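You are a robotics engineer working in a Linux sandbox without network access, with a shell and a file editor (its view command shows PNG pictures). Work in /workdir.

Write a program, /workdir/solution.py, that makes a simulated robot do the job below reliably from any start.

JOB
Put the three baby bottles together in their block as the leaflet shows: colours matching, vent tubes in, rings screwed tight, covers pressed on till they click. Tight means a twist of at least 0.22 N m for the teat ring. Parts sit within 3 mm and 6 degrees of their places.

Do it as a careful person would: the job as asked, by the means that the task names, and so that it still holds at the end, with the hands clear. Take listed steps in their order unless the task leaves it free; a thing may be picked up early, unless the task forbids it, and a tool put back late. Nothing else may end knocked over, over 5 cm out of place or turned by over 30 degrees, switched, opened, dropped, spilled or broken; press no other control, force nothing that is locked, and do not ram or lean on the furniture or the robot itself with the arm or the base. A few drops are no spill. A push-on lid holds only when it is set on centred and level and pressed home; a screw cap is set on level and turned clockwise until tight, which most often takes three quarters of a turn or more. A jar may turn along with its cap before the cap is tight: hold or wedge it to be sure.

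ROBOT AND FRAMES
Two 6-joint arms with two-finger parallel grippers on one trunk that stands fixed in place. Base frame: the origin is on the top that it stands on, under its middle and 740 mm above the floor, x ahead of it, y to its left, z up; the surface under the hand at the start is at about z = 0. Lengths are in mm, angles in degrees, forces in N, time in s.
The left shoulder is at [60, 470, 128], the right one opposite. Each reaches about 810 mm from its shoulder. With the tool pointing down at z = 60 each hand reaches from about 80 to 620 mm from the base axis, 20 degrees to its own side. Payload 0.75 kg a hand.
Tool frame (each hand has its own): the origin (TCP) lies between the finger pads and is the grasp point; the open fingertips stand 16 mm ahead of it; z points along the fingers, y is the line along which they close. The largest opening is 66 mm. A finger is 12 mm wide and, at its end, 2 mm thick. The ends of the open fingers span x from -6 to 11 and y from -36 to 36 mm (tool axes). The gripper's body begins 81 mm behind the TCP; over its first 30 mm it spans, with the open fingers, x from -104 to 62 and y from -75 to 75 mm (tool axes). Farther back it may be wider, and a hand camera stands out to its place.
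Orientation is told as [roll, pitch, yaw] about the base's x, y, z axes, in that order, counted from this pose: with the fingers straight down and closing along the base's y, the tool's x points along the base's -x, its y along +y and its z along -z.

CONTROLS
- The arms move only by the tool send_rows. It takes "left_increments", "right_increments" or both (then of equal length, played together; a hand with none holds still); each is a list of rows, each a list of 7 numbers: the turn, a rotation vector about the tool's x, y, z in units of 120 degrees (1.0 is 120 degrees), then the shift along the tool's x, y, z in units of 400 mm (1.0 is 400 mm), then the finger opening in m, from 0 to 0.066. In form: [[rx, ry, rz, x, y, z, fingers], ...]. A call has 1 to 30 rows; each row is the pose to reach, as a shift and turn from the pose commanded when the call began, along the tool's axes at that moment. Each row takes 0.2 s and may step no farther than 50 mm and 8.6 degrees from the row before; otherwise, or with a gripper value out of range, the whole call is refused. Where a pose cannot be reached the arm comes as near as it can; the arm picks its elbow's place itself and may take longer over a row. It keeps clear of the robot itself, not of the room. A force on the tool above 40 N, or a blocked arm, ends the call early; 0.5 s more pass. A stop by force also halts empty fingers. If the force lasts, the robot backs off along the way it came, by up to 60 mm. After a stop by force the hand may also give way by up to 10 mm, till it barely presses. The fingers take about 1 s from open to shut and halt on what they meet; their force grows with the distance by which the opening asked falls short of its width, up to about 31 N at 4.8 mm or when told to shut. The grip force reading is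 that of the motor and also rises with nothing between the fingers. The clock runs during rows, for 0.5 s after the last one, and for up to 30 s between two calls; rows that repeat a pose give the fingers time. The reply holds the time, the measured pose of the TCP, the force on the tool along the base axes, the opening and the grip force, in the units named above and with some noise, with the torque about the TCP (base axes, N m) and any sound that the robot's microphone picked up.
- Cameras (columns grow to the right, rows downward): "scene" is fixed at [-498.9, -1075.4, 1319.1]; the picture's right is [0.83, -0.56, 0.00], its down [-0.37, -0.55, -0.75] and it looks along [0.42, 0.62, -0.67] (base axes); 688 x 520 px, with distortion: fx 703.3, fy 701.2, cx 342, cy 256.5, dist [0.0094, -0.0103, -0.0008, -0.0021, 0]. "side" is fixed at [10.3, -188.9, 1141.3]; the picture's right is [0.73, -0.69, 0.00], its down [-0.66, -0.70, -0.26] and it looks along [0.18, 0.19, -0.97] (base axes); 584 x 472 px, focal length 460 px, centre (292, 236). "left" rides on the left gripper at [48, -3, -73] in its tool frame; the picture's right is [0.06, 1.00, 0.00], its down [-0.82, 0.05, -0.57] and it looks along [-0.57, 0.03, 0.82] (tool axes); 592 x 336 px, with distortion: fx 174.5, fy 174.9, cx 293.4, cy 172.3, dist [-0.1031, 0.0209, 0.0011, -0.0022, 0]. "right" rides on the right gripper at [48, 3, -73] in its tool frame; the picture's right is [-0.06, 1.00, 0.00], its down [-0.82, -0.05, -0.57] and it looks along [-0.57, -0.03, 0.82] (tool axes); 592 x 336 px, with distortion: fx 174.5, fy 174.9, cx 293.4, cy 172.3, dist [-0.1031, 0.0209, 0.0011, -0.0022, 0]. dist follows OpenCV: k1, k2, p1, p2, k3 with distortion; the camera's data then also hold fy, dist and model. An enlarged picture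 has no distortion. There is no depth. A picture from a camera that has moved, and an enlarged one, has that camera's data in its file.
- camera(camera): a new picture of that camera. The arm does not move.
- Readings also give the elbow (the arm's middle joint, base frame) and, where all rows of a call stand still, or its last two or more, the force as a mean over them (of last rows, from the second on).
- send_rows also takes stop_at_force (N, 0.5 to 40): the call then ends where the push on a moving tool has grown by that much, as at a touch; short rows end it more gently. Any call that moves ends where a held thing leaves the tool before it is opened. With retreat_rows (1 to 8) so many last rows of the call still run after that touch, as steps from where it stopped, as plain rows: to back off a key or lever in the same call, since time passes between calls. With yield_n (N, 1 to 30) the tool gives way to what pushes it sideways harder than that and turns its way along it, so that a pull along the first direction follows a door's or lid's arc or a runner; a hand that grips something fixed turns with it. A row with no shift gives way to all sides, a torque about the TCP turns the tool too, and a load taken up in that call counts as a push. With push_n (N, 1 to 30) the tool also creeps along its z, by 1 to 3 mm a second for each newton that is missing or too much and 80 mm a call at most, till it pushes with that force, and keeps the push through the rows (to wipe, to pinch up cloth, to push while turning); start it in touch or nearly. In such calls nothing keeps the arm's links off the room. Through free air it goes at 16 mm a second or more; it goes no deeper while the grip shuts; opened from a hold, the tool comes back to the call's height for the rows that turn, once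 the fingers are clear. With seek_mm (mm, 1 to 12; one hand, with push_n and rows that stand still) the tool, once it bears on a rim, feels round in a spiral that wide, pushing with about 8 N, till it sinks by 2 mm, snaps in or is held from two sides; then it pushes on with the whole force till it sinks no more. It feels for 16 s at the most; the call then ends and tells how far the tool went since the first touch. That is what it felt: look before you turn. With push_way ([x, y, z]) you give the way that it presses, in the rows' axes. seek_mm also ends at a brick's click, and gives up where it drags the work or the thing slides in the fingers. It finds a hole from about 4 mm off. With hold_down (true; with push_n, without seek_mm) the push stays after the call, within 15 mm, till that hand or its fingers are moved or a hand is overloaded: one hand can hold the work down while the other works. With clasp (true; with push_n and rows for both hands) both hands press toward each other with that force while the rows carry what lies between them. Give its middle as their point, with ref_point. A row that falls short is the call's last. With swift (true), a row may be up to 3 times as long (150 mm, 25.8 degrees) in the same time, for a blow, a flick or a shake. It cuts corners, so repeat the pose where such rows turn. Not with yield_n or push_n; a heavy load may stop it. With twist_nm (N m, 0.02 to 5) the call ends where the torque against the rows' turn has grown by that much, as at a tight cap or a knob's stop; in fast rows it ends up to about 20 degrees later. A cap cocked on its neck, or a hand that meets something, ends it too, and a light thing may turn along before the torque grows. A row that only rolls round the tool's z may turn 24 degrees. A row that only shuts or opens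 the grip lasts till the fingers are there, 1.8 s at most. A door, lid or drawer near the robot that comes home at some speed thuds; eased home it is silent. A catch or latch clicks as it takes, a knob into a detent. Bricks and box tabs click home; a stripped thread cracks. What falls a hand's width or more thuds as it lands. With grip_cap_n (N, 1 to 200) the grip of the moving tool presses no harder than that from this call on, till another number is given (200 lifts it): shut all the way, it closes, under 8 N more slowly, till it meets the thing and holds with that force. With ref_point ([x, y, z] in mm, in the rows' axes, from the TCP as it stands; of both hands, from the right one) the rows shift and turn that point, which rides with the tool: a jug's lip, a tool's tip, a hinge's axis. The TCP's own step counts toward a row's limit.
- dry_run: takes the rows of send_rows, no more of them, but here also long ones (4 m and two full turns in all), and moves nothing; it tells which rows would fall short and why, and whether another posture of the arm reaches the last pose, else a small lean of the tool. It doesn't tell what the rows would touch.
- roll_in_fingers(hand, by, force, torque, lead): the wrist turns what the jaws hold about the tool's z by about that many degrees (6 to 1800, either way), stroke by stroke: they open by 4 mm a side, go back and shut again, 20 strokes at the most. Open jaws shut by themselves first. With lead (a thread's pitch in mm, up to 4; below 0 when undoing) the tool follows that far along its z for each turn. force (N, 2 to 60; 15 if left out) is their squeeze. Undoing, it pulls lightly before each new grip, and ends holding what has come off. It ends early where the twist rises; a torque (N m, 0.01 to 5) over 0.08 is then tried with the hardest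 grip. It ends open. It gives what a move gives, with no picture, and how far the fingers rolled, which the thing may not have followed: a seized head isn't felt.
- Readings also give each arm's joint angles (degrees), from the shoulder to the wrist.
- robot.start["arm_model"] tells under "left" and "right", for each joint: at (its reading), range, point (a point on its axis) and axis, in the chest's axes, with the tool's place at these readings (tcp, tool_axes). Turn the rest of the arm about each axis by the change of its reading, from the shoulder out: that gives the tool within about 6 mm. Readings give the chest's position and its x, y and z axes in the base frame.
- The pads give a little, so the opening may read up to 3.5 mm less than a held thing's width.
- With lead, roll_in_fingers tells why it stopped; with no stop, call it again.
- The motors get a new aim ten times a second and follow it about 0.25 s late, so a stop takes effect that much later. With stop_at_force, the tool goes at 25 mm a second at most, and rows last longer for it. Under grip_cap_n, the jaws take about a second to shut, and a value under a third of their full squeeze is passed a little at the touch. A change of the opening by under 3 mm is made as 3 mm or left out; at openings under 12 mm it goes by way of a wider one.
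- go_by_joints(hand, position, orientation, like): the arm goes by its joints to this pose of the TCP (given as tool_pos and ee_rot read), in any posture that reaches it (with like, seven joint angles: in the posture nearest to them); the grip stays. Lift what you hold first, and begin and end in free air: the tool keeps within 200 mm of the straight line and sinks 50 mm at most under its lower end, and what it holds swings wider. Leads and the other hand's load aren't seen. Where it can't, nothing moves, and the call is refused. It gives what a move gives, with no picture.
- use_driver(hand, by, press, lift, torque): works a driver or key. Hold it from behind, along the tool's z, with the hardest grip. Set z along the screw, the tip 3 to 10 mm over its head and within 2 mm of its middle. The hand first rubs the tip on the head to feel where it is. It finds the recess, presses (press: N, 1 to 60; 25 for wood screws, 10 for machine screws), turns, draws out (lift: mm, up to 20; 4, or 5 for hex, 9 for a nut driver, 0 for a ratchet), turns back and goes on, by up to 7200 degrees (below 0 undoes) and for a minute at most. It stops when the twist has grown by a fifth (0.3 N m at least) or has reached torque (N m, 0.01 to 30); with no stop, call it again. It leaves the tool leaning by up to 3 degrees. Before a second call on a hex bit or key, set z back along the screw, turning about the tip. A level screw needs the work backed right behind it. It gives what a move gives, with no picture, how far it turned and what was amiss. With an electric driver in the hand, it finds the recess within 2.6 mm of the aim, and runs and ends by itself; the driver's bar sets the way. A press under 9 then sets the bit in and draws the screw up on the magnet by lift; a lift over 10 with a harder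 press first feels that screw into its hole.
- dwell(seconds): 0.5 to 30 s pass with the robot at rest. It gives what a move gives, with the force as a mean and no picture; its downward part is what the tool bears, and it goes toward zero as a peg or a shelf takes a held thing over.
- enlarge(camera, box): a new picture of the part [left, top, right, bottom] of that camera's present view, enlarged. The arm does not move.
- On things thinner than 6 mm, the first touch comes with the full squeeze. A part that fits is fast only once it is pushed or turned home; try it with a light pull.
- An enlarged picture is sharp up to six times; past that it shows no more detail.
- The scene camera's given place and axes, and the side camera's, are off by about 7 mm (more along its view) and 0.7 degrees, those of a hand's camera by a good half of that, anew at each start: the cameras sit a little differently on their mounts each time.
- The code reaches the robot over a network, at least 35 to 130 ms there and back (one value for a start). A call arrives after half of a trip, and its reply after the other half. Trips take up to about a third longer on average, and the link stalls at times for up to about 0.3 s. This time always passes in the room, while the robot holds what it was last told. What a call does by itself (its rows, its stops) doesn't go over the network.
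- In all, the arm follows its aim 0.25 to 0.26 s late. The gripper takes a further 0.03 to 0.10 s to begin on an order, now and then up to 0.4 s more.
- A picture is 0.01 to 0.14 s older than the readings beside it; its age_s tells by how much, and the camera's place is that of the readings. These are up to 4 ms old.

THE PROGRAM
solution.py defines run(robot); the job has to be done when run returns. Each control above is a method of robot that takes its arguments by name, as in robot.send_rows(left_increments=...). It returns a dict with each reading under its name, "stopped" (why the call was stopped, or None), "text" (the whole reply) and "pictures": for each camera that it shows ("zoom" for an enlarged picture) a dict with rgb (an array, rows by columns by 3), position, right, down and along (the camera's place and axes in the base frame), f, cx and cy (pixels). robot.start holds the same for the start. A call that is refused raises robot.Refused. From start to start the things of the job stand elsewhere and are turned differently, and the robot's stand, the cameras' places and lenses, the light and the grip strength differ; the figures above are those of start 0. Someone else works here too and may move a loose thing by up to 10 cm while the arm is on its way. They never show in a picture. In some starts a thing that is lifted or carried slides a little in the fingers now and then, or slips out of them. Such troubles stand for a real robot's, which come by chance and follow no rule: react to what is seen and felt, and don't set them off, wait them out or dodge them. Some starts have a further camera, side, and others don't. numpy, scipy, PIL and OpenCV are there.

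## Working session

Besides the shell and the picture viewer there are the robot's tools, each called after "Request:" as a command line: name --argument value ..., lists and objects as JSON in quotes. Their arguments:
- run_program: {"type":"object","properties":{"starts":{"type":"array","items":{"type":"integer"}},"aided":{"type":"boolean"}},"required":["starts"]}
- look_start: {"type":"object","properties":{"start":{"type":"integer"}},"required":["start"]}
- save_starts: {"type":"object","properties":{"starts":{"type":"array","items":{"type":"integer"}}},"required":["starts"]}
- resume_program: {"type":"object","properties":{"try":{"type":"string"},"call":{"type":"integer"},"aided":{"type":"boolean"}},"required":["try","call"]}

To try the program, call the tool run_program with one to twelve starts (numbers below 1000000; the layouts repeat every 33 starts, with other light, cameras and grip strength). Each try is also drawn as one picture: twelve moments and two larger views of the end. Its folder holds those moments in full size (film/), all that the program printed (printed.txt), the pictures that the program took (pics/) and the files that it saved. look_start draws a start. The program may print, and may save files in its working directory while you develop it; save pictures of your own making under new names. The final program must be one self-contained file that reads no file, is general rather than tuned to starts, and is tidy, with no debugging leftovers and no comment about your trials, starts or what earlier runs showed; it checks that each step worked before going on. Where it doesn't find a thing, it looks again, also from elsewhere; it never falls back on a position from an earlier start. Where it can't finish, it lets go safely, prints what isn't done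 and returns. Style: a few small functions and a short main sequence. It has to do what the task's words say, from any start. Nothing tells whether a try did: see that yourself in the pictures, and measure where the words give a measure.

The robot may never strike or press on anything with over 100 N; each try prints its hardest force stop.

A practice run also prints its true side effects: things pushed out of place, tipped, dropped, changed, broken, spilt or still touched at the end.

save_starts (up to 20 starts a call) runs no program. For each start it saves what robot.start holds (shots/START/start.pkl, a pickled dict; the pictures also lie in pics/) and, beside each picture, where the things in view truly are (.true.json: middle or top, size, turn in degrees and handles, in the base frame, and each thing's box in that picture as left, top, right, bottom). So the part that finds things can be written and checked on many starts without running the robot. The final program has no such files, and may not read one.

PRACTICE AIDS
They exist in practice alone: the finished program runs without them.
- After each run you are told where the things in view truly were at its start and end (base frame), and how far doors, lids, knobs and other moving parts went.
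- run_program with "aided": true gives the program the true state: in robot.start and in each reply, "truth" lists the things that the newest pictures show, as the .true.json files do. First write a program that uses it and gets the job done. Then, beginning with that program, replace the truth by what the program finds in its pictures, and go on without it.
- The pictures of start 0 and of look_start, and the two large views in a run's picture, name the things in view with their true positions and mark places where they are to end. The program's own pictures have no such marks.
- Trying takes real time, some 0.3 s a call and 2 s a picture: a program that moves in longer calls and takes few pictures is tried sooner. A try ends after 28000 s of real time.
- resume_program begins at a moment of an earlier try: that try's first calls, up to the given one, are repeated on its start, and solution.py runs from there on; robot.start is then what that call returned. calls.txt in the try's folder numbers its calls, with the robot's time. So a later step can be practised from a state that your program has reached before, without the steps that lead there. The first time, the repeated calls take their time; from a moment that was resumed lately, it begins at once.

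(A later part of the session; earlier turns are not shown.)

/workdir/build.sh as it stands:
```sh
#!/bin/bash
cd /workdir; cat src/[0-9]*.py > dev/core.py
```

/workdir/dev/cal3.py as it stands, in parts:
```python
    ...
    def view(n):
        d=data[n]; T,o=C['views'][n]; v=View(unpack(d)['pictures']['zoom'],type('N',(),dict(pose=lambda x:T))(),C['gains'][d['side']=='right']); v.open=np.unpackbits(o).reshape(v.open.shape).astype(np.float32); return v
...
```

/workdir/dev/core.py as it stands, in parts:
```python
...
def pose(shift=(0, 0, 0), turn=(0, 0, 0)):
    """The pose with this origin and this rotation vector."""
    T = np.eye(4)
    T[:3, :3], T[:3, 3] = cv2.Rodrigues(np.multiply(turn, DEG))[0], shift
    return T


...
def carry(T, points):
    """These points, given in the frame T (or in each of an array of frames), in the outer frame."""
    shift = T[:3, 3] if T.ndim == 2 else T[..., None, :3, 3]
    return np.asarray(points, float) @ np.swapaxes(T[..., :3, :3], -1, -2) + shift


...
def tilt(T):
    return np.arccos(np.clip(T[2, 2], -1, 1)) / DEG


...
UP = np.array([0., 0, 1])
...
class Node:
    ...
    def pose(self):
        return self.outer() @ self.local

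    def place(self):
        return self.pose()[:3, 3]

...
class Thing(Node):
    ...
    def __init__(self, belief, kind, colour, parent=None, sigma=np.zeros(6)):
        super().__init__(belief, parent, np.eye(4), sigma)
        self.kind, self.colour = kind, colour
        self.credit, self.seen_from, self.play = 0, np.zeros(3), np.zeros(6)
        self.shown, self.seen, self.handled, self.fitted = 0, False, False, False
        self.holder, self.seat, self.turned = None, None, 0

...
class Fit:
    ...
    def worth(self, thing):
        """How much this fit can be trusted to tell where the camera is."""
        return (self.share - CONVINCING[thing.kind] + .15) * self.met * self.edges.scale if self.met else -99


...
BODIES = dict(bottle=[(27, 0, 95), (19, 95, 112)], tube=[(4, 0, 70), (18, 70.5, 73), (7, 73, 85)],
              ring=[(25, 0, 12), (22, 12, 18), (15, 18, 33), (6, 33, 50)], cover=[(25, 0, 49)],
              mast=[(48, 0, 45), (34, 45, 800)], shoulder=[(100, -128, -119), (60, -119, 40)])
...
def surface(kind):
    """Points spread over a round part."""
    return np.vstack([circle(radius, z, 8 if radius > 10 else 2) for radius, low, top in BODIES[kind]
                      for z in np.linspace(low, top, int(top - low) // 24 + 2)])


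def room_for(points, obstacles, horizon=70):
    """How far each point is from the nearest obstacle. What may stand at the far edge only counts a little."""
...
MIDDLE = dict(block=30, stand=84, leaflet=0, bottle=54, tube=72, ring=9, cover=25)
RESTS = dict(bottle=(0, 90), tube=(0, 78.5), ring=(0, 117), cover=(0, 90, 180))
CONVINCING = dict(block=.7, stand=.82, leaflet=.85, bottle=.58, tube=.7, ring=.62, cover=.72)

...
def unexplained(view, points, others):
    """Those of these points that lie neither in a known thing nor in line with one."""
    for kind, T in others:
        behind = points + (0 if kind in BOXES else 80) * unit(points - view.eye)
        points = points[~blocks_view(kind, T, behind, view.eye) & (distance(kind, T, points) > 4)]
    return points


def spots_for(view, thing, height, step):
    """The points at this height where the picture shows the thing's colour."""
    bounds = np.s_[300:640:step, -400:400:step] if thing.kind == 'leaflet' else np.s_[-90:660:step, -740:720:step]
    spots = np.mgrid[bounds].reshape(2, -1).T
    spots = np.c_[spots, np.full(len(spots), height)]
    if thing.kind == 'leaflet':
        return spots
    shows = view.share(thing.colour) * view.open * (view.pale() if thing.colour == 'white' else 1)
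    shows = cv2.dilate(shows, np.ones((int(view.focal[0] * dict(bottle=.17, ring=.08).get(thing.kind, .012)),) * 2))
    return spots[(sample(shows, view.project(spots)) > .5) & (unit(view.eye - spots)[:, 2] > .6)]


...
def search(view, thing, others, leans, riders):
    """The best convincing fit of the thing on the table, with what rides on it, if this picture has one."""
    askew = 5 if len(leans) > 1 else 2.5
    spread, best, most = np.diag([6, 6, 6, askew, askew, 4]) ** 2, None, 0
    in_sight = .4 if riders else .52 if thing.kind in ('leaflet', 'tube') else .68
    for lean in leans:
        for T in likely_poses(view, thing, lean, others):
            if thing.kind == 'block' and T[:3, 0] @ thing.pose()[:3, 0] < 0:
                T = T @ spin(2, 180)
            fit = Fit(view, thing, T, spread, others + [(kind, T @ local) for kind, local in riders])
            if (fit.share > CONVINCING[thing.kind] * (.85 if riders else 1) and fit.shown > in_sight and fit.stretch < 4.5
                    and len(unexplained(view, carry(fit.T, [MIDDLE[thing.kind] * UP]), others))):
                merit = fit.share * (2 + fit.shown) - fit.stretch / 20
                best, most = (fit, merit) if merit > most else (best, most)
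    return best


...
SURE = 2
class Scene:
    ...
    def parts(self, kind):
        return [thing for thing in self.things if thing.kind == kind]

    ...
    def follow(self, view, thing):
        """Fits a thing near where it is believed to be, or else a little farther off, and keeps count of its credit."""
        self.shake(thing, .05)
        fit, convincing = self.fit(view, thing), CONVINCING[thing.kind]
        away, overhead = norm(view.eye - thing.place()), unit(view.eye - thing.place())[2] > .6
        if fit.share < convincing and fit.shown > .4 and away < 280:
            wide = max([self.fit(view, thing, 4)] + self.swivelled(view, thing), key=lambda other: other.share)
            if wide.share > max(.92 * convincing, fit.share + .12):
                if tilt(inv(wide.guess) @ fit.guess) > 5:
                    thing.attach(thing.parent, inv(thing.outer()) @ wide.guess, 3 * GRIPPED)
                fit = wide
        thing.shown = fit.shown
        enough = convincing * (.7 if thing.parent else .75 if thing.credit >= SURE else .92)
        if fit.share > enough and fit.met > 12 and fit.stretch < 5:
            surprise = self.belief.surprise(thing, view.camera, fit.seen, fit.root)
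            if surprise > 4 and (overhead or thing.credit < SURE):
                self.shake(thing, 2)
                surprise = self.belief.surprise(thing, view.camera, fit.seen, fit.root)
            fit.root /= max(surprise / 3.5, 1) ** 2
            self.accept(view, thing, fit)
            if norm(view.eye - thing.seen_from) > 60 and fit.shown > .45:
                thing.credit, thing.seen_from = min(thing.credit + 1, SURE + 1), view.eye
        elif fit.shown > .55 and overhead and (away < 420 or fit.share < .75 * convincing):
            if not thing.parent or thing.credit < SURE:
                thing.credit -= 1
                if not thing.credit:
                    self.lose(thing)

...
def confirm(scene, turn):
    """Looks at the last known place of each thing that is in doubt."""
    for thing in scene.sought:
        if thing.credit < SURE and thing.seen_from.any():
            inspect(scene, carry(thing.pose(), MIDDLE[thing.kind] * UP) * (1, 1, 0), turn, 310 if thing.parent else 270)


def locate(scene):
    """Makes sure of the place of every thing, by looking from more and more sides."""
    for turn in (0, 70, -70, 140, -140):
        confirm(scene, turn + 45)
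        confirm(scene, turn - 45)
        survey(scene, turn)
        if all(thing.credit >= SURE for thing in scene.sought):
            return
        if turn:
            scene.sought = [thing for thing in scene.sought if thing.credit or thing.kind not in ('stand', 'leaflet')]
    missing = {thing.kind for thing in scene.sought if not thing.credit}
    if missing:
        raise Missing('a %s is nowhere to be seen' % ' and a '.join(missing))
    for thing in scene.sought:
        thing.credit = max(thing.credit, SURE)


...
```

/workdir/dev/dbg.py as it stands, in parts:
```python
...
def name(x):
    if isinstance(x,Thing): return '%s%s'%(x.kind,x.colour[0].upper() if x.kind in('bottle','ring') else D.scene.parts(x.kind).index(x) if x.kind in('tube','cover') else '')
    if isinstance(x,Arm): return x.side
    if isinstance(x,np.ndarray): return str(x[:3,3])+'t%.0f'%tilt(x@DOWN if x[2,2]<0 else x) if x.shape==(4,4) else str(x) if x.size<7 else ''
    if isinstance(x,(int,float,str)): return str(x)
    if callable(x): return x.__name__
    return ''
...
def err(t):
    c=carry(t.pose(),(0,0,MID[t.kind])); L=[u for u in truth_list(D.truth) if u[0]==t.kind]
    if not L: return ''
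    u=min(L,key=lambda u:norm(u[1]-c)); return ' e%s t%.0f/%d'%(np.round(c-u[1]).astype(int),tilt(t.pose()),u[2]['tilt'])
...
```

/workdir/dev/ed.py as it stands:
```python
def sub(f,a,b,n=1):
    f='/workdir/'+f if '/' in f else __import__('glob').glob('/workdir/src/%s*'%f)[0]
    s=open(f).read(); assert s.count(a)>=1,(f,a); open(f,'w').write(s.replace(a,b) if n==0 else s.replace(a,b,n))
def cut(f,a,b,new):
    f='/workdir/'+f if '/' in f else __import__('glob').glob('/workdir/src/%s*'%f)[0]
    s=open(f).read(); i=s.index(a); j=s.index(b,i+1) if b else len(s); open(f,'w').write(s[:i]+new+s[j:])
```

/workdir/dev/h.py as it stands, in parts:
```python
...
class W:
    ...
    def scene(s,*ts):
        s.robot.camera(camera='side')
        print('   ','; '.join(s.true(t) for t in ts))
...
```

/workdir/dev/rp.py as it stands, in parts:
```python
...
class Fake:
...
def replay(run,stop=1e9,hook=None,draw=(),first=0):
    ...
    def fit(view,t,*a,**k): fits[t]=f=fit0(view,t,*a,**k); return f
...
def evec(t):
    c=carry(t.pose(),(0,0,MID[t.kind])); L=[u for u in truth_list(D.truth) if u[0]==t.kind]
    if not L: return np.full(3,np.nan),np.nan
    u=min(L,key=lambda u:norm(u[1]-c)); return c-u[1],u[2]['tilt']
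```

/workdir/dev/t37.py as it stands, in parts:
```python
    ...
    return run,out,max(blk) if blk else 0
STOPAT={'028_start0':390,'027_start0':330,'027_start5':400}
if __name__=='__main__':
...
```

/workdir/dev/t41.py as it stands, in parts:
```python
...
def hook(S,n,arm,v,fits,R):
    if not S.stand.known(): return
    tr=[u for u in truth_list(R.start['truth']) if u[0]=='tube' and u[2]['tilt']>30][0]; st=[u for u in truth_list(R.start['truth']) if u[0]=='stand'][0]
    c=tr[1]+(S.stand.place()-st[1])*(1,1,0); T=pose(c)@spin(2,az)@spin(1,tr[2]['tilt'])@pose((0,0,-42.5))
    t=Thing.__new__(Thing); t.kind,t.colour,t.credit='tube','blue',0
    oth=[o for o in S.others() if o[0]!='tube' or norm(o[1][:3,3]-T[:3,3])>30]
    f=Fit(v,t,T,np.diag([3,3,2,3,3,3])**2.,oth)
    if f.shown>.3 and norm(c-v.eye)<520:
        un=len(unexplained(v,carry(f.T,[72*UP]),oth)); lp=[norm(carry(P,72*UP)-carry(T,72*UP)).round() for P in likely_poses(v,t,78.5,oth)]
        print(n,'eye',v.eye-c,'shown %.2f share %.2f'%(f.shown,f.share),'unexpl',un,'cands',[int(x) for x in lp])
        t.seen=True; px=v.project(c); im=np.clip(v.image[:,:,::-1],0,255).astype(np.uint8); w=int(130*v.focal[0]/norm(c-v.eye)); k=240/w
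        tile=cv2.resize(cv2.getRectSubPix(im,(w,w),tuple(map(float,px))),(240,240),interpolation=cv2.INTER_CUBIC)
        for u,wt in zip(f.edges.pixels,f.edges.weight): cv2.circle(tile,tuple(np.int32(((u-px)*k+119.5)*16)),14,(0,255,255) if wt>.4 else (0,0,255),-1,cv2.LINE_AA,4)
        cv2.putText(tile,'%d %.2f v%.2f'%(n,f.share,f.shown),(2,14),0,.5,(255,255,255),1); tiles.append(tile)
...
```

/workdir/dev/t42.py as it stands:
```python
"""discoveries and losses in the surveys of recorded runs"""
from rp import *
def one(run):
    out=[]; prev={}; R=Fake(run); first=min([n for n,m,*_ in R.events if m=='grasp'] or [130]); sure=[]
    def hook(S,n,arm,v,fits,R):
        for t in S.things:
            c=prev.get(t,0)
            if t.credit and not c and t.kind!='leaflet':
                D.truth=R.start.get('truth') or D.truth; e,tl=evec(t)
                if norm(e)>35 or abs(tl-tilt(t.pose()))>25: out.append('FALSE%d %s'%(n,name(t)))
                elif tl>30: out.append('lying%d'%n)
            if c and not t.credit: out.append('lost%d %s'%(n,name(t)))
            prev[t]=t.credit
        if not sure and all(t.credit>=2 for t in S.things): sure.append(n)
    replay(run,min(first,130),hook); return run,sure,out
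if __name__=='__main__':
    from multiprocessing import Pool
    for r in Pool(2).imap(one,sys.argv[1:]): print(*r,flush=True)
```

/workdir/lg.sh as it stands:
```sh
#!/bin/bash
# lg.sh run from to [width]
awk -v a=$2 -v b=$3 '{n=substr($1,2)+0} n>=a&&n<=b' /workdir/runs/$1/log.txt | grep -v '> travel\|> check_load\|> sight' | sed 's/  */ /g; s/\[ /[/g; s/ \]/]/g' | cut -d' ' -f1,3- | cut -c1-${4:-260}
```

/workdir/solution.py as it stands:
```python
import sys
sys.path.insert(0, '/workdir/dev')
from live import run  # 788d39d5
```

View /workdir/v/a.png

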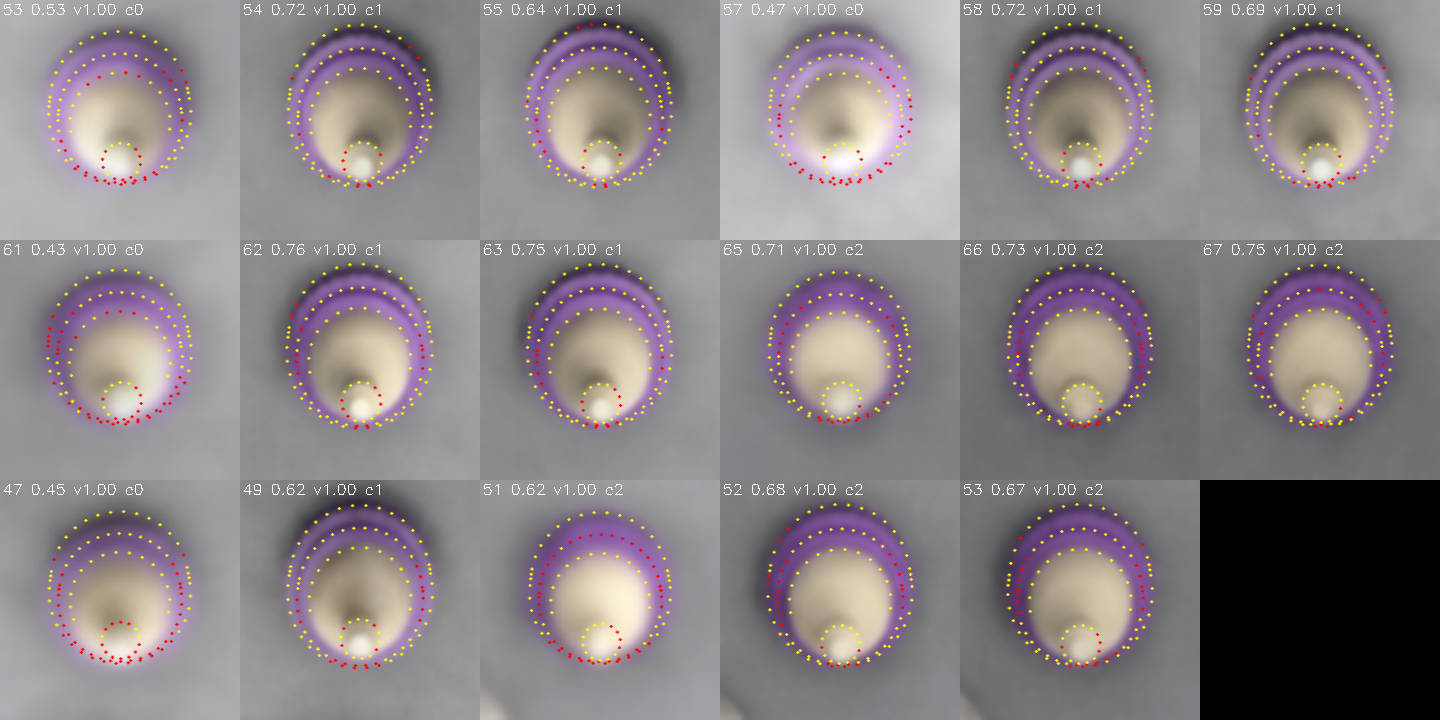

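```bash
cd /workdir/dev; export OMP_NUM_THREADS=1 OPENBLAS_NUM_THREADS=1; python3 - <<'EOF'
from ed import *
sub('50',"(away < 420 or fit.share < .75 * convincing)","(view.focal[0] > .75 * away or fit.share < .68 * convincing)")
sub('45',"ring=.62","ring=.59")
EOF
../build.sh; python3 t42.py 028_start1 028_start16 028_start0 028_start32 027_start3 027_start5; cat > t44.py <<'EOF'
from rp import *
def hook(S,n,arm,v,fits,R):
    t=S.parts('ring')[2]
    if n>=384 and t in fits: print(n,'held' if arm.held else '',t.seen,'%.2f'%fits[t].share,evec(t),'%.0f'%tilt(t.pose()))
replay('028_start0',436,hook)
EOF
python3 t44.py; cd ..; ./lg.sh 028_start32 293 362 120 | grep "^#[0-9]* [.<>]" | cut -c1-110 | head -90
```

```text
028_start1 [54] ['FALSE3 ringP', 'lying7', 'FALSE9 cover0', 'lost15 cover0']
028_start16 [] ['FALSE3 bottleO', 'lost4 bottleO', 'FALSE19 bottleO', 'lost30 bottleO', 'FALSE45 bottleO', 'lost46 bottleO', 'FALSE47 bottleO', 'lost50 bottleO']
028_start0 [53] ['lying15']
028_start32 [41] ['FALSE3 bottleO', 'lying3', 'lost4 bottleO']
027_start3 [48] ['FALSE3 bottleO', 'FALSE3 bottleP', 'lying3', 'lost4 bottleO', 'lost4 bottleP']
027_start5 [54] ['FALSE3 bottleO', 'FALSE3 bottleP', 'lying3', 'lost4 bottleO', 'lost5 bottleP', 'FALSE7 bottleO', 'lost8 bottleO']
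384 held True 0.70 (array([-0.3,  1.5,  0.7]), 1) 0
386 held True 0.68 (array([0.5, 1.8, 0.4]), 1) 0
409  False 0.42 (array([ 17.6, -23.8,  12.6]), 60) 1
414  True 0.42 (array([  7.2, -12.9,  11.4]), 60) 5
415  False 0.38 (array([  7.2, -13. ,  11.3]), 60) 5
416  False 0.37 (array([  7.2, -13. ,  11.3]), 60) 4
418  True 0.43 (array([  6.4, -12. ,  14.4]), 60) 5
420  False 0.48 (array([  6.3, -12. ,  14.6]), 60) 5
424 held True 0.76 (array([-1.1,  1.6,  1.2]), 60) 59
426 held True 0.76 (array([-0.2,  2.2,  1.3]), 53) 53
428 held True 0.79 (array([0.1, 2.3, 0.8]), 53) 54
430 held True 0.76 (array([-0.1,  1.5,  0.7]), 54) 54
432 held True 0.77 (array([-0.5,  2.9,  2.7]), 20) 18
#293 . r11 p[142.9 -144.7 134.] F[-1 -1 0] Tz0.10 gap48.2 
#293 > let_go right bottleP
#294 . r3 p[142.9 -144.6 134.] F[0 1 0] Tz0.02 gap48.2 
#295 . r1 p[142.6 -144.8 134.1] F[0 1 -1] Tz-0.03 gap64.2 
#296 . r12 p[141.2 -146.4 194.4] F[1 4 2] Tz-0.05 gap64.2 
#297 > reach_for right ringP [142. -141.1 143.7]t0 58
#298 . r30 p[142.7 -150.4 206.6] F[2 7 2] Tz-0.08 gap58.2 
#299 . r7 p[142. -146.5 205.8] F[1 1 0] Tz0.00 gap58.2 
#301 . r11 p[142.5 -144.8 165.9] F[0 2 0] Tz-0.09 gap58.2 
#303 . r10 p[143.3 -145.8 144.6] F[1 2 0] Tz0.03 gap58.2 
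#303 > stroke right [0.5 0. 30.4]t0 False
#304 . r1 p[143.1 -146.2 144.7] F[0 -2 0] Tz0.07 gap41.6 {'grip_cap_n': 200} 
#305 . r3 p[143.3 -146.1 144.4] F[1 0 12] Tz0.08 gap41.6 
#306 . r30 p[143. -145.2 142.4] F[1 1 10] Tz0.13 gap41.6 
#307 . r18 p[143.2 -146.7 141.6] F[0 1 9] Tz0.14 gap41.6 
#308 . r3 p[143. -146.9 141.8] F[-1 -2 1] Tz-0.09 gap41.6 
#309 . r1 p[143.3 -146.1 141.7] F[0 4 0] Tz-0.05 gap57.6 
#310 . r30 p[143.6 -146.3 142.2] F[-2 -3 -2] Tz-0.10 gap57.6 
#311 . r30 p[144.4 -146.4 142.8] F[1 7 1] Tz0.02 gap57.6 
#312 . r1 p[144. -146.7 142.9] F[0 -2 -2] Tz0.02 gap57.6 
#312 < False
#312 > stroke right [0.5 0. 30.4]t0 False
#313 . r1 p[142.8 -146.2 144.7] F[-1 -5 0] Tz0.01 gap29.8 {'grip_cap_n': 200} 
#314 . r1 p[143.5 -146.3 144.6] F[-1 -3 -1] Tz0.03 gap57.8 
#315 . r10 p[143.3 -146. 140.6] F[-2 -2 -2] Tz-0.03 gap57.8 
#316 . r1 p[143.1 -145.7 140.8] F[-1 -2 0] Tz-0.02 gap41.6 {'grip_cap_n': 200} 
#317 . r3 p[143.3 -145.4 140.5] F[0 0 14] Tz0.02 gap41.6 
#318 . r30 p[142.5 -145.2 138.9] F[-1 -1 11] Tz0.18 gap41.6 
#319 . r15 p[142.7 -144. 138.8] F[0 0 12] Tz0.24 gap41.6 
#320 . r3 p[142.6 -143.8 138.9] F[-1 1 0] Tz-0.06 gap41.6 
#321 . r1 p[142.2 -144.1 139.] F[-1 -1 -1] Tz-0.04 gap57.6 
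#322 . r30 p[142.8 -145.1 139.9] F[0 0 -1] Tz-0.12 gap57.6 
#323 . r28 p[142.7 -145.1 140.2] F[0 1 0] Tz-0.07 gap57.6 
#323 < False
#323 > stroke right [0.5 0. 30.4]t0 60 True
#324 . r1 p[142.5 -145.9 140.1] F[-1 -1 1] Tz-0.10 gap40.6 {'grip_cap_n': 200} 
#325 . r3 p[143.1 -145.7 139.5] F[0 1 29] Tz0.06 gap40.8 
#326 . r30 p[143.3 -144.8 138.4] F[0 0 30] Tz0.49 gap40.6 {'twist_nm': 0.25} 
#327 . r1 p[143.2 -144.8 138.4] F[1 -1 28] Tz0.42 gap40.6 {'twist_nm': 0.25} 
#328 . r3 p[143. -144.8 138.6] F[-1 -2 0] Tz0.00 gap40.6 
#329 . r1 p[142.9 -144.7 138.8] F[-1 -1 -1] Tz-0.06 gap57.8 
#330 . r22 p[142.7 -146.7 138.4] F[-1 -2 -1] Tz-0.04 gap57.8 
#330 < False
#330 > stroke right [0.5 0. 30.4]t0 60 True
#331 . r1 p[142.1 -147.2 138.8] F[-3 -5 0] Tz-0.05 gap41.0 {'grip_cap_n': 200} 
#332 . r3 p[141.2 -146.5 137.5] F[-1 -2 27] Tz0.04 gap41.0 
#333 . r30 p[140.8 -146.3 136.3] F[0 -2 26] Tz0.39 gap41.0 {'twist_nm': 0.25} 
#334 . r1 p[140.9 -146.3 136.2] F[0 -2 26] Tz0.36 gap41.0 {'twist_nm': 0.25} 
#335 . r3 p[140.6 -146.3 136.4] F[0 -1 0] Tz-0.02 gap41.0 
#336 . r1 p[140.3 -146.7 136.6] F[-1 -3 -2] Tz-0.02 gap57.9 
#337 . r22 p[142.1 -146.7 138.2] F[0 1 0] Tz-0.01 gap57.9 
#337 < False
#337 > stroke right [0.5 0. 30.4]t0 60 True
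#338 . r1 p[141.9 -146.6 138.3] F[1 1 0] Tz0.04 gap41.0 {'grip_cap_n': 200} 
#339 . r3 p[142.5 -146.6 137.5] F[0 0 29] Tz0.07 gap41.0 
#340 . r30 p[141.3 -145.5 135.9] F[-2 -4 25] Tz0.29 gap41.0 {'twist_nm': 0.25} 
#341 . r1 p[141.3 -145.4 135.9] F[-1 -2 25] Tz0.45 gap41.0 {'twist_nm': 0.25} 
#342 . r3 p[141. -145.4 136.1] F[0 -2 0] Tz-0.11 gap41.0 
#343 . r1 p[140.8 -145.7 136.3] F[-1 -1 -2] Tz0.00 gap57.9 
#344 . r22 p[142.1 -146. 135.9] F[0 2 -1] Tz-0.04 gap57.9 
#344 < False
#344 > stroke right [0.5 0. 30.4]t0 60 True
#345 . r1 p[142.6 -146.2 136.4] F[0 3 1] Tz-0.06 gap40.8 {'grip_cap_n': 200} 
#346 . r3 p[142.2 -145.8 135.7] F[-1 1 30] Tz0.03 gap41.0 
#347 . r30 p[142.4 -145.3 135.8] F[0 1 2] Tz-0.14 gap41.0 {'twist_nm': 0.25} stopped in row 8 (right hand): th
#348 . r3 p[142.4 -145.3 135.9] F[-1 1 0] Tz-0.06 gap41.0 
#349 . r1 p[143.3 -145.8 136.1] F[-1 -3 -1] Tz-0.15 gap57.9 
#350 . r12 p[141.9 -147.8 135.2] F[-2 -2 -2] Tz-0.06 gap57.9 
#351 . r10 p[143.3 -145.8 136.5] F[0 -2 -2] Tz-0.03 gap57.9 
#351 < True
#351 > stroke right [0.5 0. 30.4]t0 60 True
#352 . r1 p[142.6 -145.5 136.7] F[-2 -2 0] Tz-0.03 gap41.8 {'grip_cap_n': 200} 
#353 . r3 p[142.4 -144.5 136.] F[-1 -2 28] Tz0.04 gap41.8 
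#354 . r30 p[143.3 -143.8 135.9] F[0 0 2] Tz-0.15 gap41.6 {'twist_nm': 0.25} stopped in row 16 (right hand): t
#355 . r3 p[143.3 -143.8 136.] F[0 1 1] Tz-0.13 gap41.6 
#356 . r1 p[143.7 -144. 136.1] F[-1 -3 0] Tz-0.03 gap57.6 
#357 . r15 p[143.7 -145.4 135.6] F[0 2 0] Tz-0.01 gap57.6 
#357 < True
#357 > let_go right
#358 . r3 p[143.7 -145.4 135.6] F[0 1 -1] Tz0.01 gap57.6 
#359 . r1 p[143.3 -145.3 135.6] F[-1 2 1] Tz-0.03 gap65.6 
#360 . r12 p[143.5 -144.2 195.4] F[0 1 -1] Tz-0.07 gap65.6 
#361 > fit_next ring
#361 > install ringO bottleO
#361 > pick right ringO [247.2 -309.3 19.7]t0 [0. 0. 55.]
#361 > reach_for right ringO [247.2 -309.3 19.7]t0 66
#362 . r30 p[241.5 -293.5 177.8] F[4 4 2] Tz0.09 gap65.6 
```

```bash
cd /workdir/dev; export OMP_NUM_THREADS=1 OPENBLAS_NUM_THREADS=1; cat > t45.py <<'EOF'
from rp import *
prev={}
def hook(S,n,arm,v,fits,R):
    ch=['%s c%d %.2f v%.2f %s %s'%(name(t),t.credit,fits[t].share if t in fits else 0,fits[t].shown if t in fits else 0,t.place().round(),err(t) if t.credit else '') for t in S.things if t.credit!=prev.get(t,0) and (t.credit<2 or t.kind in('tube','stand'))]
    for t in S.things: prev[t]=t.credit
    if ch: print(n,'; '.join(ch).replace('  ',' '))
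S=replay(sys.argv[1],int(sys.argv[2]),hook); print([(name(t),t.credit) for t in S.things])
EOF
python3 t45.py 028_start16 80;  python3 t41.py 028_start16 72 80 | sed 's/  */ /g'
```

```text
3 block c1 0.86 v0.97 [231. 24. -0.] e[-3 14 0] t0/0; bottleO c1 0.75 v1.00 [206. 134.  0.] e[ -85 -187  0] t0/0; ringG c1 0.62 v1.00 [ 371. -240.  -0.] e[-4 16 -1] t0/0; cover0 c1 0.79 v1.00 [ 267. -196.  -0.] e[-2 12 -1] t0/0
4 bottleO c0 0.49 v1.00 [209. 135.  0.] 
7 stand c1 0.97 v1.00 [404. 316.  0.] e[0 8 0] t0/0; leaflet c1 0.95 v0.75 [510. 83.  0.] e[4 5 0] t0/0; tube0 c1 0.80 v1.00 [464. 354.  1.] e[-1 7 1] t3/0
11 stand c2 0.94 v0.88 [410. 315.  0.] e[6 7 0] t0/0; tube0 c2 0.84 v1.00 [474. 356. -2.] e[ 7 9 -2] t0/0
15 bottleG c1 0.79 v1.00 [296. 328. -0.] e[5 7 0] t0/0; bottleP c1 0.64 v1.00 [311. 479.  0.] e[5 7 0] t0/0; tube1 c1 0.96 v1.00 [192. 396.  1.] e[6 4 0] t4/0
19 stand c3 0.88 v0.56 [412. 315.  0.] e[8 7 0] t0/0; bottleO c1 0.69 v1.00 [218. 40.  0.] e[-181  14  0] t0/0; tube0 c3 0.87 v0.73 [476. 356. -2.] e[ 9 8 -2] t0/0; tube1 c2 0.94 v1.00 [186. 399.  1.] e[4 5 0] t3/0
28 bottleO c1 0.36 v0.89 [214. 34. -0.] e[-185  8  0] t0/0
29 ringO c1 0.66 v1.00 [ 408. -401.  0.] e[ 8 -2 0] t0/0
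30 bottleO c0 0.19 v1.00 [213. 34. -0.] 
36 cover1 c1 0.82 v1.00 [ 276. -392.  0.] e[4 1 0] t0/0
41 ringP c1 0.65 v1.00 [ 158. -367.  0.] e[3 1 0] t0/0
42 cover2 c1 0.73 v1.00 [ 165. -206.  0.] e[3 2 0] t0/0
45 bottleO c1 0.70 v1.00 [247.  2.  0.] e[-152 -24  0] t0/0; tube1 c3 0.87 v1.00 [186. 397.  1.] e[3 3 0] t1/0
46 bottleO c0 0.50 v1.00 [247.  3.  0.] 
47 bottleO c1 0.63 v1.00 [257. -64.  0.] e[-142 -90  0] t0/0
50 bottleO c0 0.39 v1.00 [ 252. -113.  -0.] 
54 bottleO c1 0.71 v1.00 [403. 29. -0.] e[4 3 0] t0/0
[('block', 3), ('stand', 3), ('leaflet', 3), ('bottleG', 3), ('bottleO', 2), ('bottleP', 3), ('ringG', 3), ('ringO', 3), ('ringP', 3), ('tube0', 3), ('cover0', 3), ('tube1', 3), ('cover1', 3), ('tube2', 0), ('cover2', 3)]
11 eye [-61.3 83.5 355.3] shown 0.61 share 0.69 unexpl 1 cands [3, 92, 111, 131, 112]
12 eye [-62. 83.8 355.4] shown 0.64 share 0.67 unexpl 1 cands [3, 92, 91, 117, 108, 132, 127]
13 eye [-62. 83.8 355.4] shown 0.35 share 0.69 unexpl 1 cands [6, 11]
15 eye [-286.7 93.2 357.5] shown 0.40 share 0.66 unexpl 1 cands [7, 238, 212]
16 eye [-287.2 92.9 356.5] shown 0.52 share 0.72 unexpl 1 cands [6, 234, 250, 207]
19 eye [-329.5 12.3 357.4] shown 0.87 share 0.63 unexpl 1 cands [3, 17, 23, 65, 118, 127, 50]
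21 eye [-327.9 12.7 358. ] shown 0.88 share 0.52 unexpl 1 cands [6, 15, 21, 61, 67, 119, 22]
62 eye [ 16.4 -23. 358.8] shown 0.70 share 0.40 unexpl 1 cands [1, 16, 25]
63 eye [ 16.4 -23.1 358.9] shown 0.73 share 0.58 unexpl 1 cands [6, 11, 13, 71, 72, 26]
64 eye [ 16.4 -23.1 358.9] shown 0.73 share 0.46 unexpl 1 cands [6, 11, 13, 71, 25, 72]
66 eye [-174.3 10. 358. ] shown 0.51 share 0.52 unexpl 1 cands [8, 17]
67 eye [-174.2 9.9 357.9] shown 0.56 share 0.59 unexpl 1 cands [5, 17]
```

View /workdir/v/a.png

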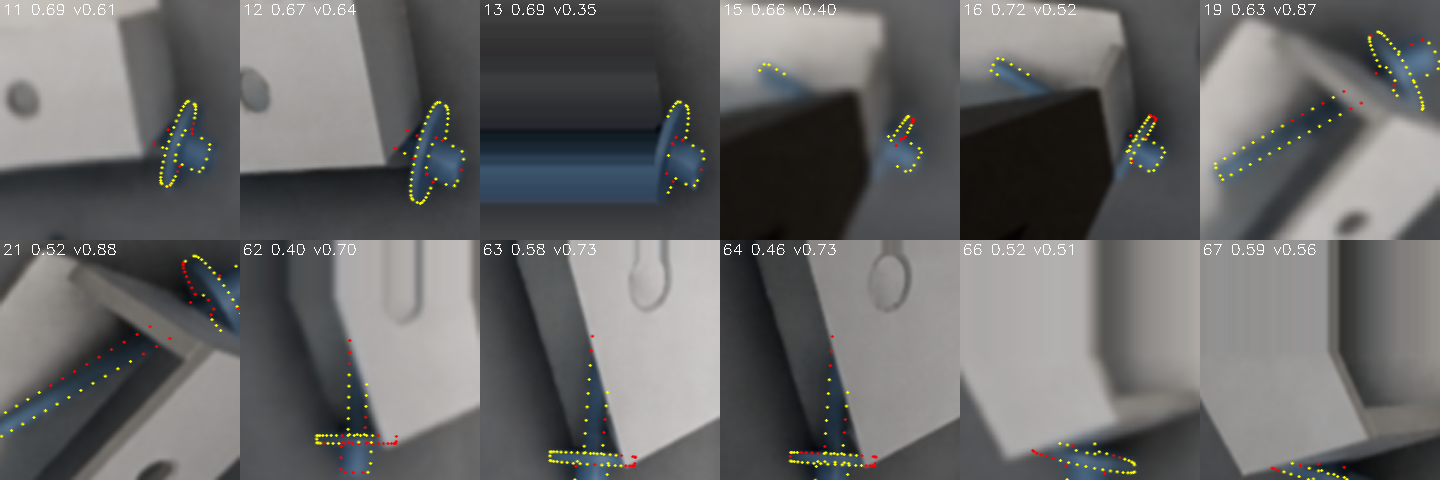

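```bash
cd /workdir/dev; export OMP_NUM_THREADS=1 OPENBLAS_NUM_THREADS=1; python3 - <<'EOF'
from ed import *
sub('45',"tube=.7, ring","tube=.63, ring")
sub('45',"""            if (fit.share > CONVINCING[thing.kind] * (.85 if riders else 1) and fit.shown > in_sight and fit.stretch < 4.5
                    and len(unexplained(view, carry(fit.T, [MIDDLE[thing.kind] * UP]), others))):
""","""            convincing = fit.share > thing.convincing * (.85 if riders else 1) and fit.shown > in_sight
            if convincing and fit.stretch < 4.5 and stands_apart(view, thing.kind, fit.T, others):
""")
sub('45',"def spots_for(",'''def stands_apart(view, kind, T, others):
    """Whether a thing at this pose is neither inside a known thing nor just a picture of one."""
    if kind in BODIES and room_for(carry(T, surface(kind)), others).min() < -9:
        return False
    return len(unexplained(view, carry(T, [MIDDLE[kind] * UP]), others)) > 0


def spots_for(''')
sub('20',"CONVINCING[thing.kind]","thing.convincing")
sub('50',"CONVINCING[thing.kind]","thing.convincing",0)
sub('10',"        self.kind, self.colour = kind, colour\n","        self.kind, self.colour, self.convincing = kind, colour, CONVINCING.get(kind)\n")
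sub('50',"""        if turn:
            scene.sought = [thing""","""        for thing in scene.sought:
            if thing.credit < SURE:
                thing.convincing = max(.94 * thing.convincing, .8 * CONVINCING[thing.kind])
        if turn:
            scene.sought = [thing""")
EOF
sed -i "s/t.kind,t.colour,t.credit='tube','blue',0/t.kind,t.colour,t.credit,t.convincing='tube','blue',0,.63/" t41.py; ../build.sh; python3 t42.py 028_start1 028_start16 028_start0 028_start32 027_start3 027_start5 024_start3 024_start5 021_start2 021_start4 021_start6 2>&1 | tail -12
```

```text
028_start1 [54] ['FALSE3 ringP', 'lying7', 'FALSE9 cover0', 'lost15 cover0']
028_start16 [75] ['lying11', 'FALSE19 bottleO', 'lost30 bottleO', 'FALSE49 bottleO', 'lost50 bottleO']
028_start0 [53] ['lying15']
028_start32 [41] ['FALSE3 bottleO', 'lying3', 'lost4 bottleO']
027_start3 [48] ['FALSE3 bottleO', 'lying3', 'lost4 bottleO']
027_start5 [54] ['FALSE3 bottleO', 'lying3', 'lost4 bottleO', 'FALSE7 bottleO', 'lost8 bottleO']
024_start3 [48] ['FALSE3 bottleO', 'lying3', 'lost4 bottleO']
024_start5 [] ['FALSE3 block', 'FALSE3 ringO', 'FALSE3 tube0', 'FALSE3 cover0', 'FALSE3 tube1', 'FALSE3 cover1', 'FALSE5 cover2', 'lost7 cover1', 'lost7 cover2']
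021_start2 [51] []
021_start4 [49] ['lying19', 'lost24 tube2', 'lying45']
021_start6 [50] ['lying15']
```

```bash
cd /workdir; ls; wc -l src/*.py; cat mk.sh build.sh; cat src/30_arm.py
```

```text
__pycache__
build.sh
dev
lg.sh
mk.sh
old021
pics
runs
shots
solution.py
src
start0
v
  281 src/10_geom.py
  325 src/20_vision.py
  146 src/30_arm.py
  183 src/40_plan.py
   95 src/45_search.py
  253 src/50_scene.py
  341 src/60_skills.py
   83 src/70_main.py
 1707 total
#!/bin/bash
# mk.sh [python settings]  -> development solution.py
cd /workdir; ./build.sh; cat dev/core.py dev/dbg.py > dev/live.py; echo "$1" >> dev/live.py; python3 -m py_compile dev/live.py
printf "import sys\nsys.path.insert(0, '/workdir/dev')\nfrom live import run  # $(md5sum < dev/live.py | cut -c1-8)\n" > solution.py
#!/bin/bash
cd /workdir; cat src/[0-9]*.py > dev/core.py


# ---------------------------------------------------------------- arms

OPEN = 66
JOINT_SIGNS = dict(left=np.array([-1, 1, 1, -1, 1, -1]), right=np.ones(6))
SAG = np.array([0, -.6, -.65, 0, -1.3, 0])
GIVE = np.array([1.33, .216, .23, .73, 1.54, 5.5])
QUIVER, FADE = np.array([.6, 1.8, -1.7, .6, .7, .7]), np.r_[np.linspace(1, .35, 8), 0]
WOBBLE = np.array([.5, .5, .5, .12, .12, .12])


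class Trouble(Exception):
    """A step did not work."""


def euler_pose(position, angles):
    roll, pitch, yaw = angles
    return pose(position) @ spin(2, yaw) @ spin(1, pitch) @ spin(0, roll) @ DOWN


class Arm:
    """One arm: its readings, the estimate of where its tool and camera truly are, and its motions."""

    def __init__(self, robot, belief, side):
        self.robot, self.belief, self.side = robot, belief, side
        self.origin = pose(np.add(robot.start['arm_model'][side]['point'][1], robot.start['chest position']))
        self.shoulder = Node(belief, None, self.origin, [4, 3, 3, .3, .3, 0])
        self.linkage = Linkage(belief, self.shoulder)
        self.tool = Node(belief, self.linkage, np.eye(4), WOBBLE)
        self.q = None
        mount = inv(self.take(robot.start)) @ camera_pose(robot.start['pictures'][side])
        self.camera = Node(belief, self.tool, mount, [3, 3, 4.5, .35, .35, .45])
        self.fingers = Thing(belief, 'fingers', None, self.tool, [.15, .15, .15, .05, .05, .05])
        self.gains = white_balance(robot.start['pictures'][side]['rgb'])
        self.opening, self.held, self.parked, self.heard, self.barred = OPEN, None, False, '', []
        self.aim = self.idle()

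    def take(self, reply):
        """Takes in the readings of a reply, and returns the tool pose that it tells."""
        side = self.side
        self.gap, self.force = reply[side + '_finger_gap'], norm(np.array(reply[side + '_wrist_force']))
        q = np.delete(reply[side + '_joint angles'], 2) * JOINT_SIGNS[side]
        if self.q is not None:
            keep = np.exp(-norm(q - self.q) / 40)
            self.belief.forget(self.tool.slot, WOBBLE, keep)
            self.tool.local = nudged(np.eye(4), keep * step_between(np.eye(4), self.tool.local))
        read = euler_pose(reply[side + '_tool_pos'], reply[side + '_ee_rot'])
        finer = joints_for(inv(self.origin) @ read)
        self.q = finer if np.abs(finer - q).max() < .5 else q
        self.linkage.read(self.q, inv(self.origin) @ read)
        return read

    def joints(self, T):
        """The joint readings at which the tool truly has these poses."""
        q = joints_for(inv(self.shoulder.local) @ T @ inv(self.tool.local))
        return q - self.linkage.error(self.linkage.load)

    def send(self, aims, **options):
        """Runs through these commanded joint angles, one row each. Tells why the arm stopped early, if it did."""
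        for first in range(0, len(aims), 30):
            part = np.array(aims[first:first + 30])
            steps = inv(frames(self.aim)[6]) @ frames(part)[6]
            rows = np.array([[*rotvec(T) / 120, *T[:3, 3] / 400, self.opening / 1000] for T in steps])
            try:
                reply = self.robot.send_rows(**{self.side + '_increments': rows.tolist()}, **options)
            except self.robot.Refused as refusal:
                raise Trouble('a move was refused: %s' % refusal)
            self.aim = part[-1]
            self.take(reply)
            self.heard += ' '.join(line for line in reply['text'].split('\n') if line.startswith('heard'))
            if 'out of reach' in reply['text'] and norm(step_between(frames(self.aim)[6], frames(self.q)[6])[:3]) > 12:
                self.barred.append(self.aim)
                reply['stopped'] = 'the pose is out of reach'
            if reply['stopped']:
                self.aim = self.idle()
                return reply['stopped']

    def idle(self):
        """The command that holds the arm where it is."""
        return self.q + SAG * gravity_load(self.q)

    def follow(self, path, quivering=False):
        """Moves through these joint readings. A quiver that fades at the end keeps the joints from sticking."""
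        if not np.isfinite(path).all():
            raise Trouble('a pose is out of reach')
        aims = [self.aim]
        for q in path:
            goal = q + SAG * gravity_load(q)
            tools = frames(np.linspace(aims[-1], goal, 9))[6]
            pace = max(norm(step_between(a, b).reshape(2, 3) / [[36], [6.5]]).max() for a, b in zip(tools, tools[1:]))
            aims += list(np.linspace(aims[-1], goal, int(8 * pace) + 2)[1:])
        quiver = np.r_[np.full(len(aims) - 1, quivering), FADE]
        quiver[-2::-2] *= -1
        stopped = self.send(aims[1:] + aims[-1:] * len(FADE) + np.outer(quiver, QUIVER))
        if stopped:
            raise Trouble('the %s arm stopped: %s' % (self.side, stopped))

    def fly(self, path):
        """Follows a path that ends in free air, where the arm shows what its commands truly come to."""
        trust = .5 + .5 * ramp(norm(path[-1] - self.q), 3, 15)
        self.follow(path)
        if self.force > 18:
            raise Trouble('the %s arm has met something' % self.side)
        self.aim = self.aim + trust * (self.idle() - self.aim)

    def line(self, T, stride=22):
        """The joint readings along a straight line to this true pose of the tool."""
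        now = self.tool.pose()
        step = step_between(now, T)
        count = int(max(norm(step[:3]) / stride, norm(step[3:]) / 5)) + 1
        return self.joints(np.array([nudged(now, step * (i + 1) / count) for i in range(count)]))

    def miss(self, T, point=(0, 0, 0)):
        """How far a point of the tool frame is from where this pose would have it."""
        return carry(self.tool.pose(), point) - carry(T, point)

    def glide(self, T):
        self.fly(self.line(T))

    def home_in(self, T, point, within):
        """Glides toward a pose till a point of the tool is this near to its place."""
        for _ in range(2):
            if norm(self.miss(T, point) * (1, 1, .4)) > within:
                self.glide(T)

    def press(self, force, path=None, **options):
        """Presses down with this force, where the arm stands or all along a path of joint angles."""
        def aim(q):
            points, axes = joint_axes(q)
            torques = (np.cross(frames(q)[6][:3, 3] - points, -force / 1000 * UP) * axes).sum(1)
            return q + SAG * gravity_load(q) + GIVE * torques

        aims = np.linspace(self.aim, aim(self.q), 4)[1:] if path is None else [aim(q) for q in path]
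        return self.send(aims, **options)

    def open_to(self, opening):
        self.opening = opening
        for _ in range(4):
            self.send([self.aim])
            if abs(self.gap - opening) < 3:
                break

    def shut(self, squeeze):
        self.opening = 0
        self.send([self.aim], grip_cap_n=squeeze)
```

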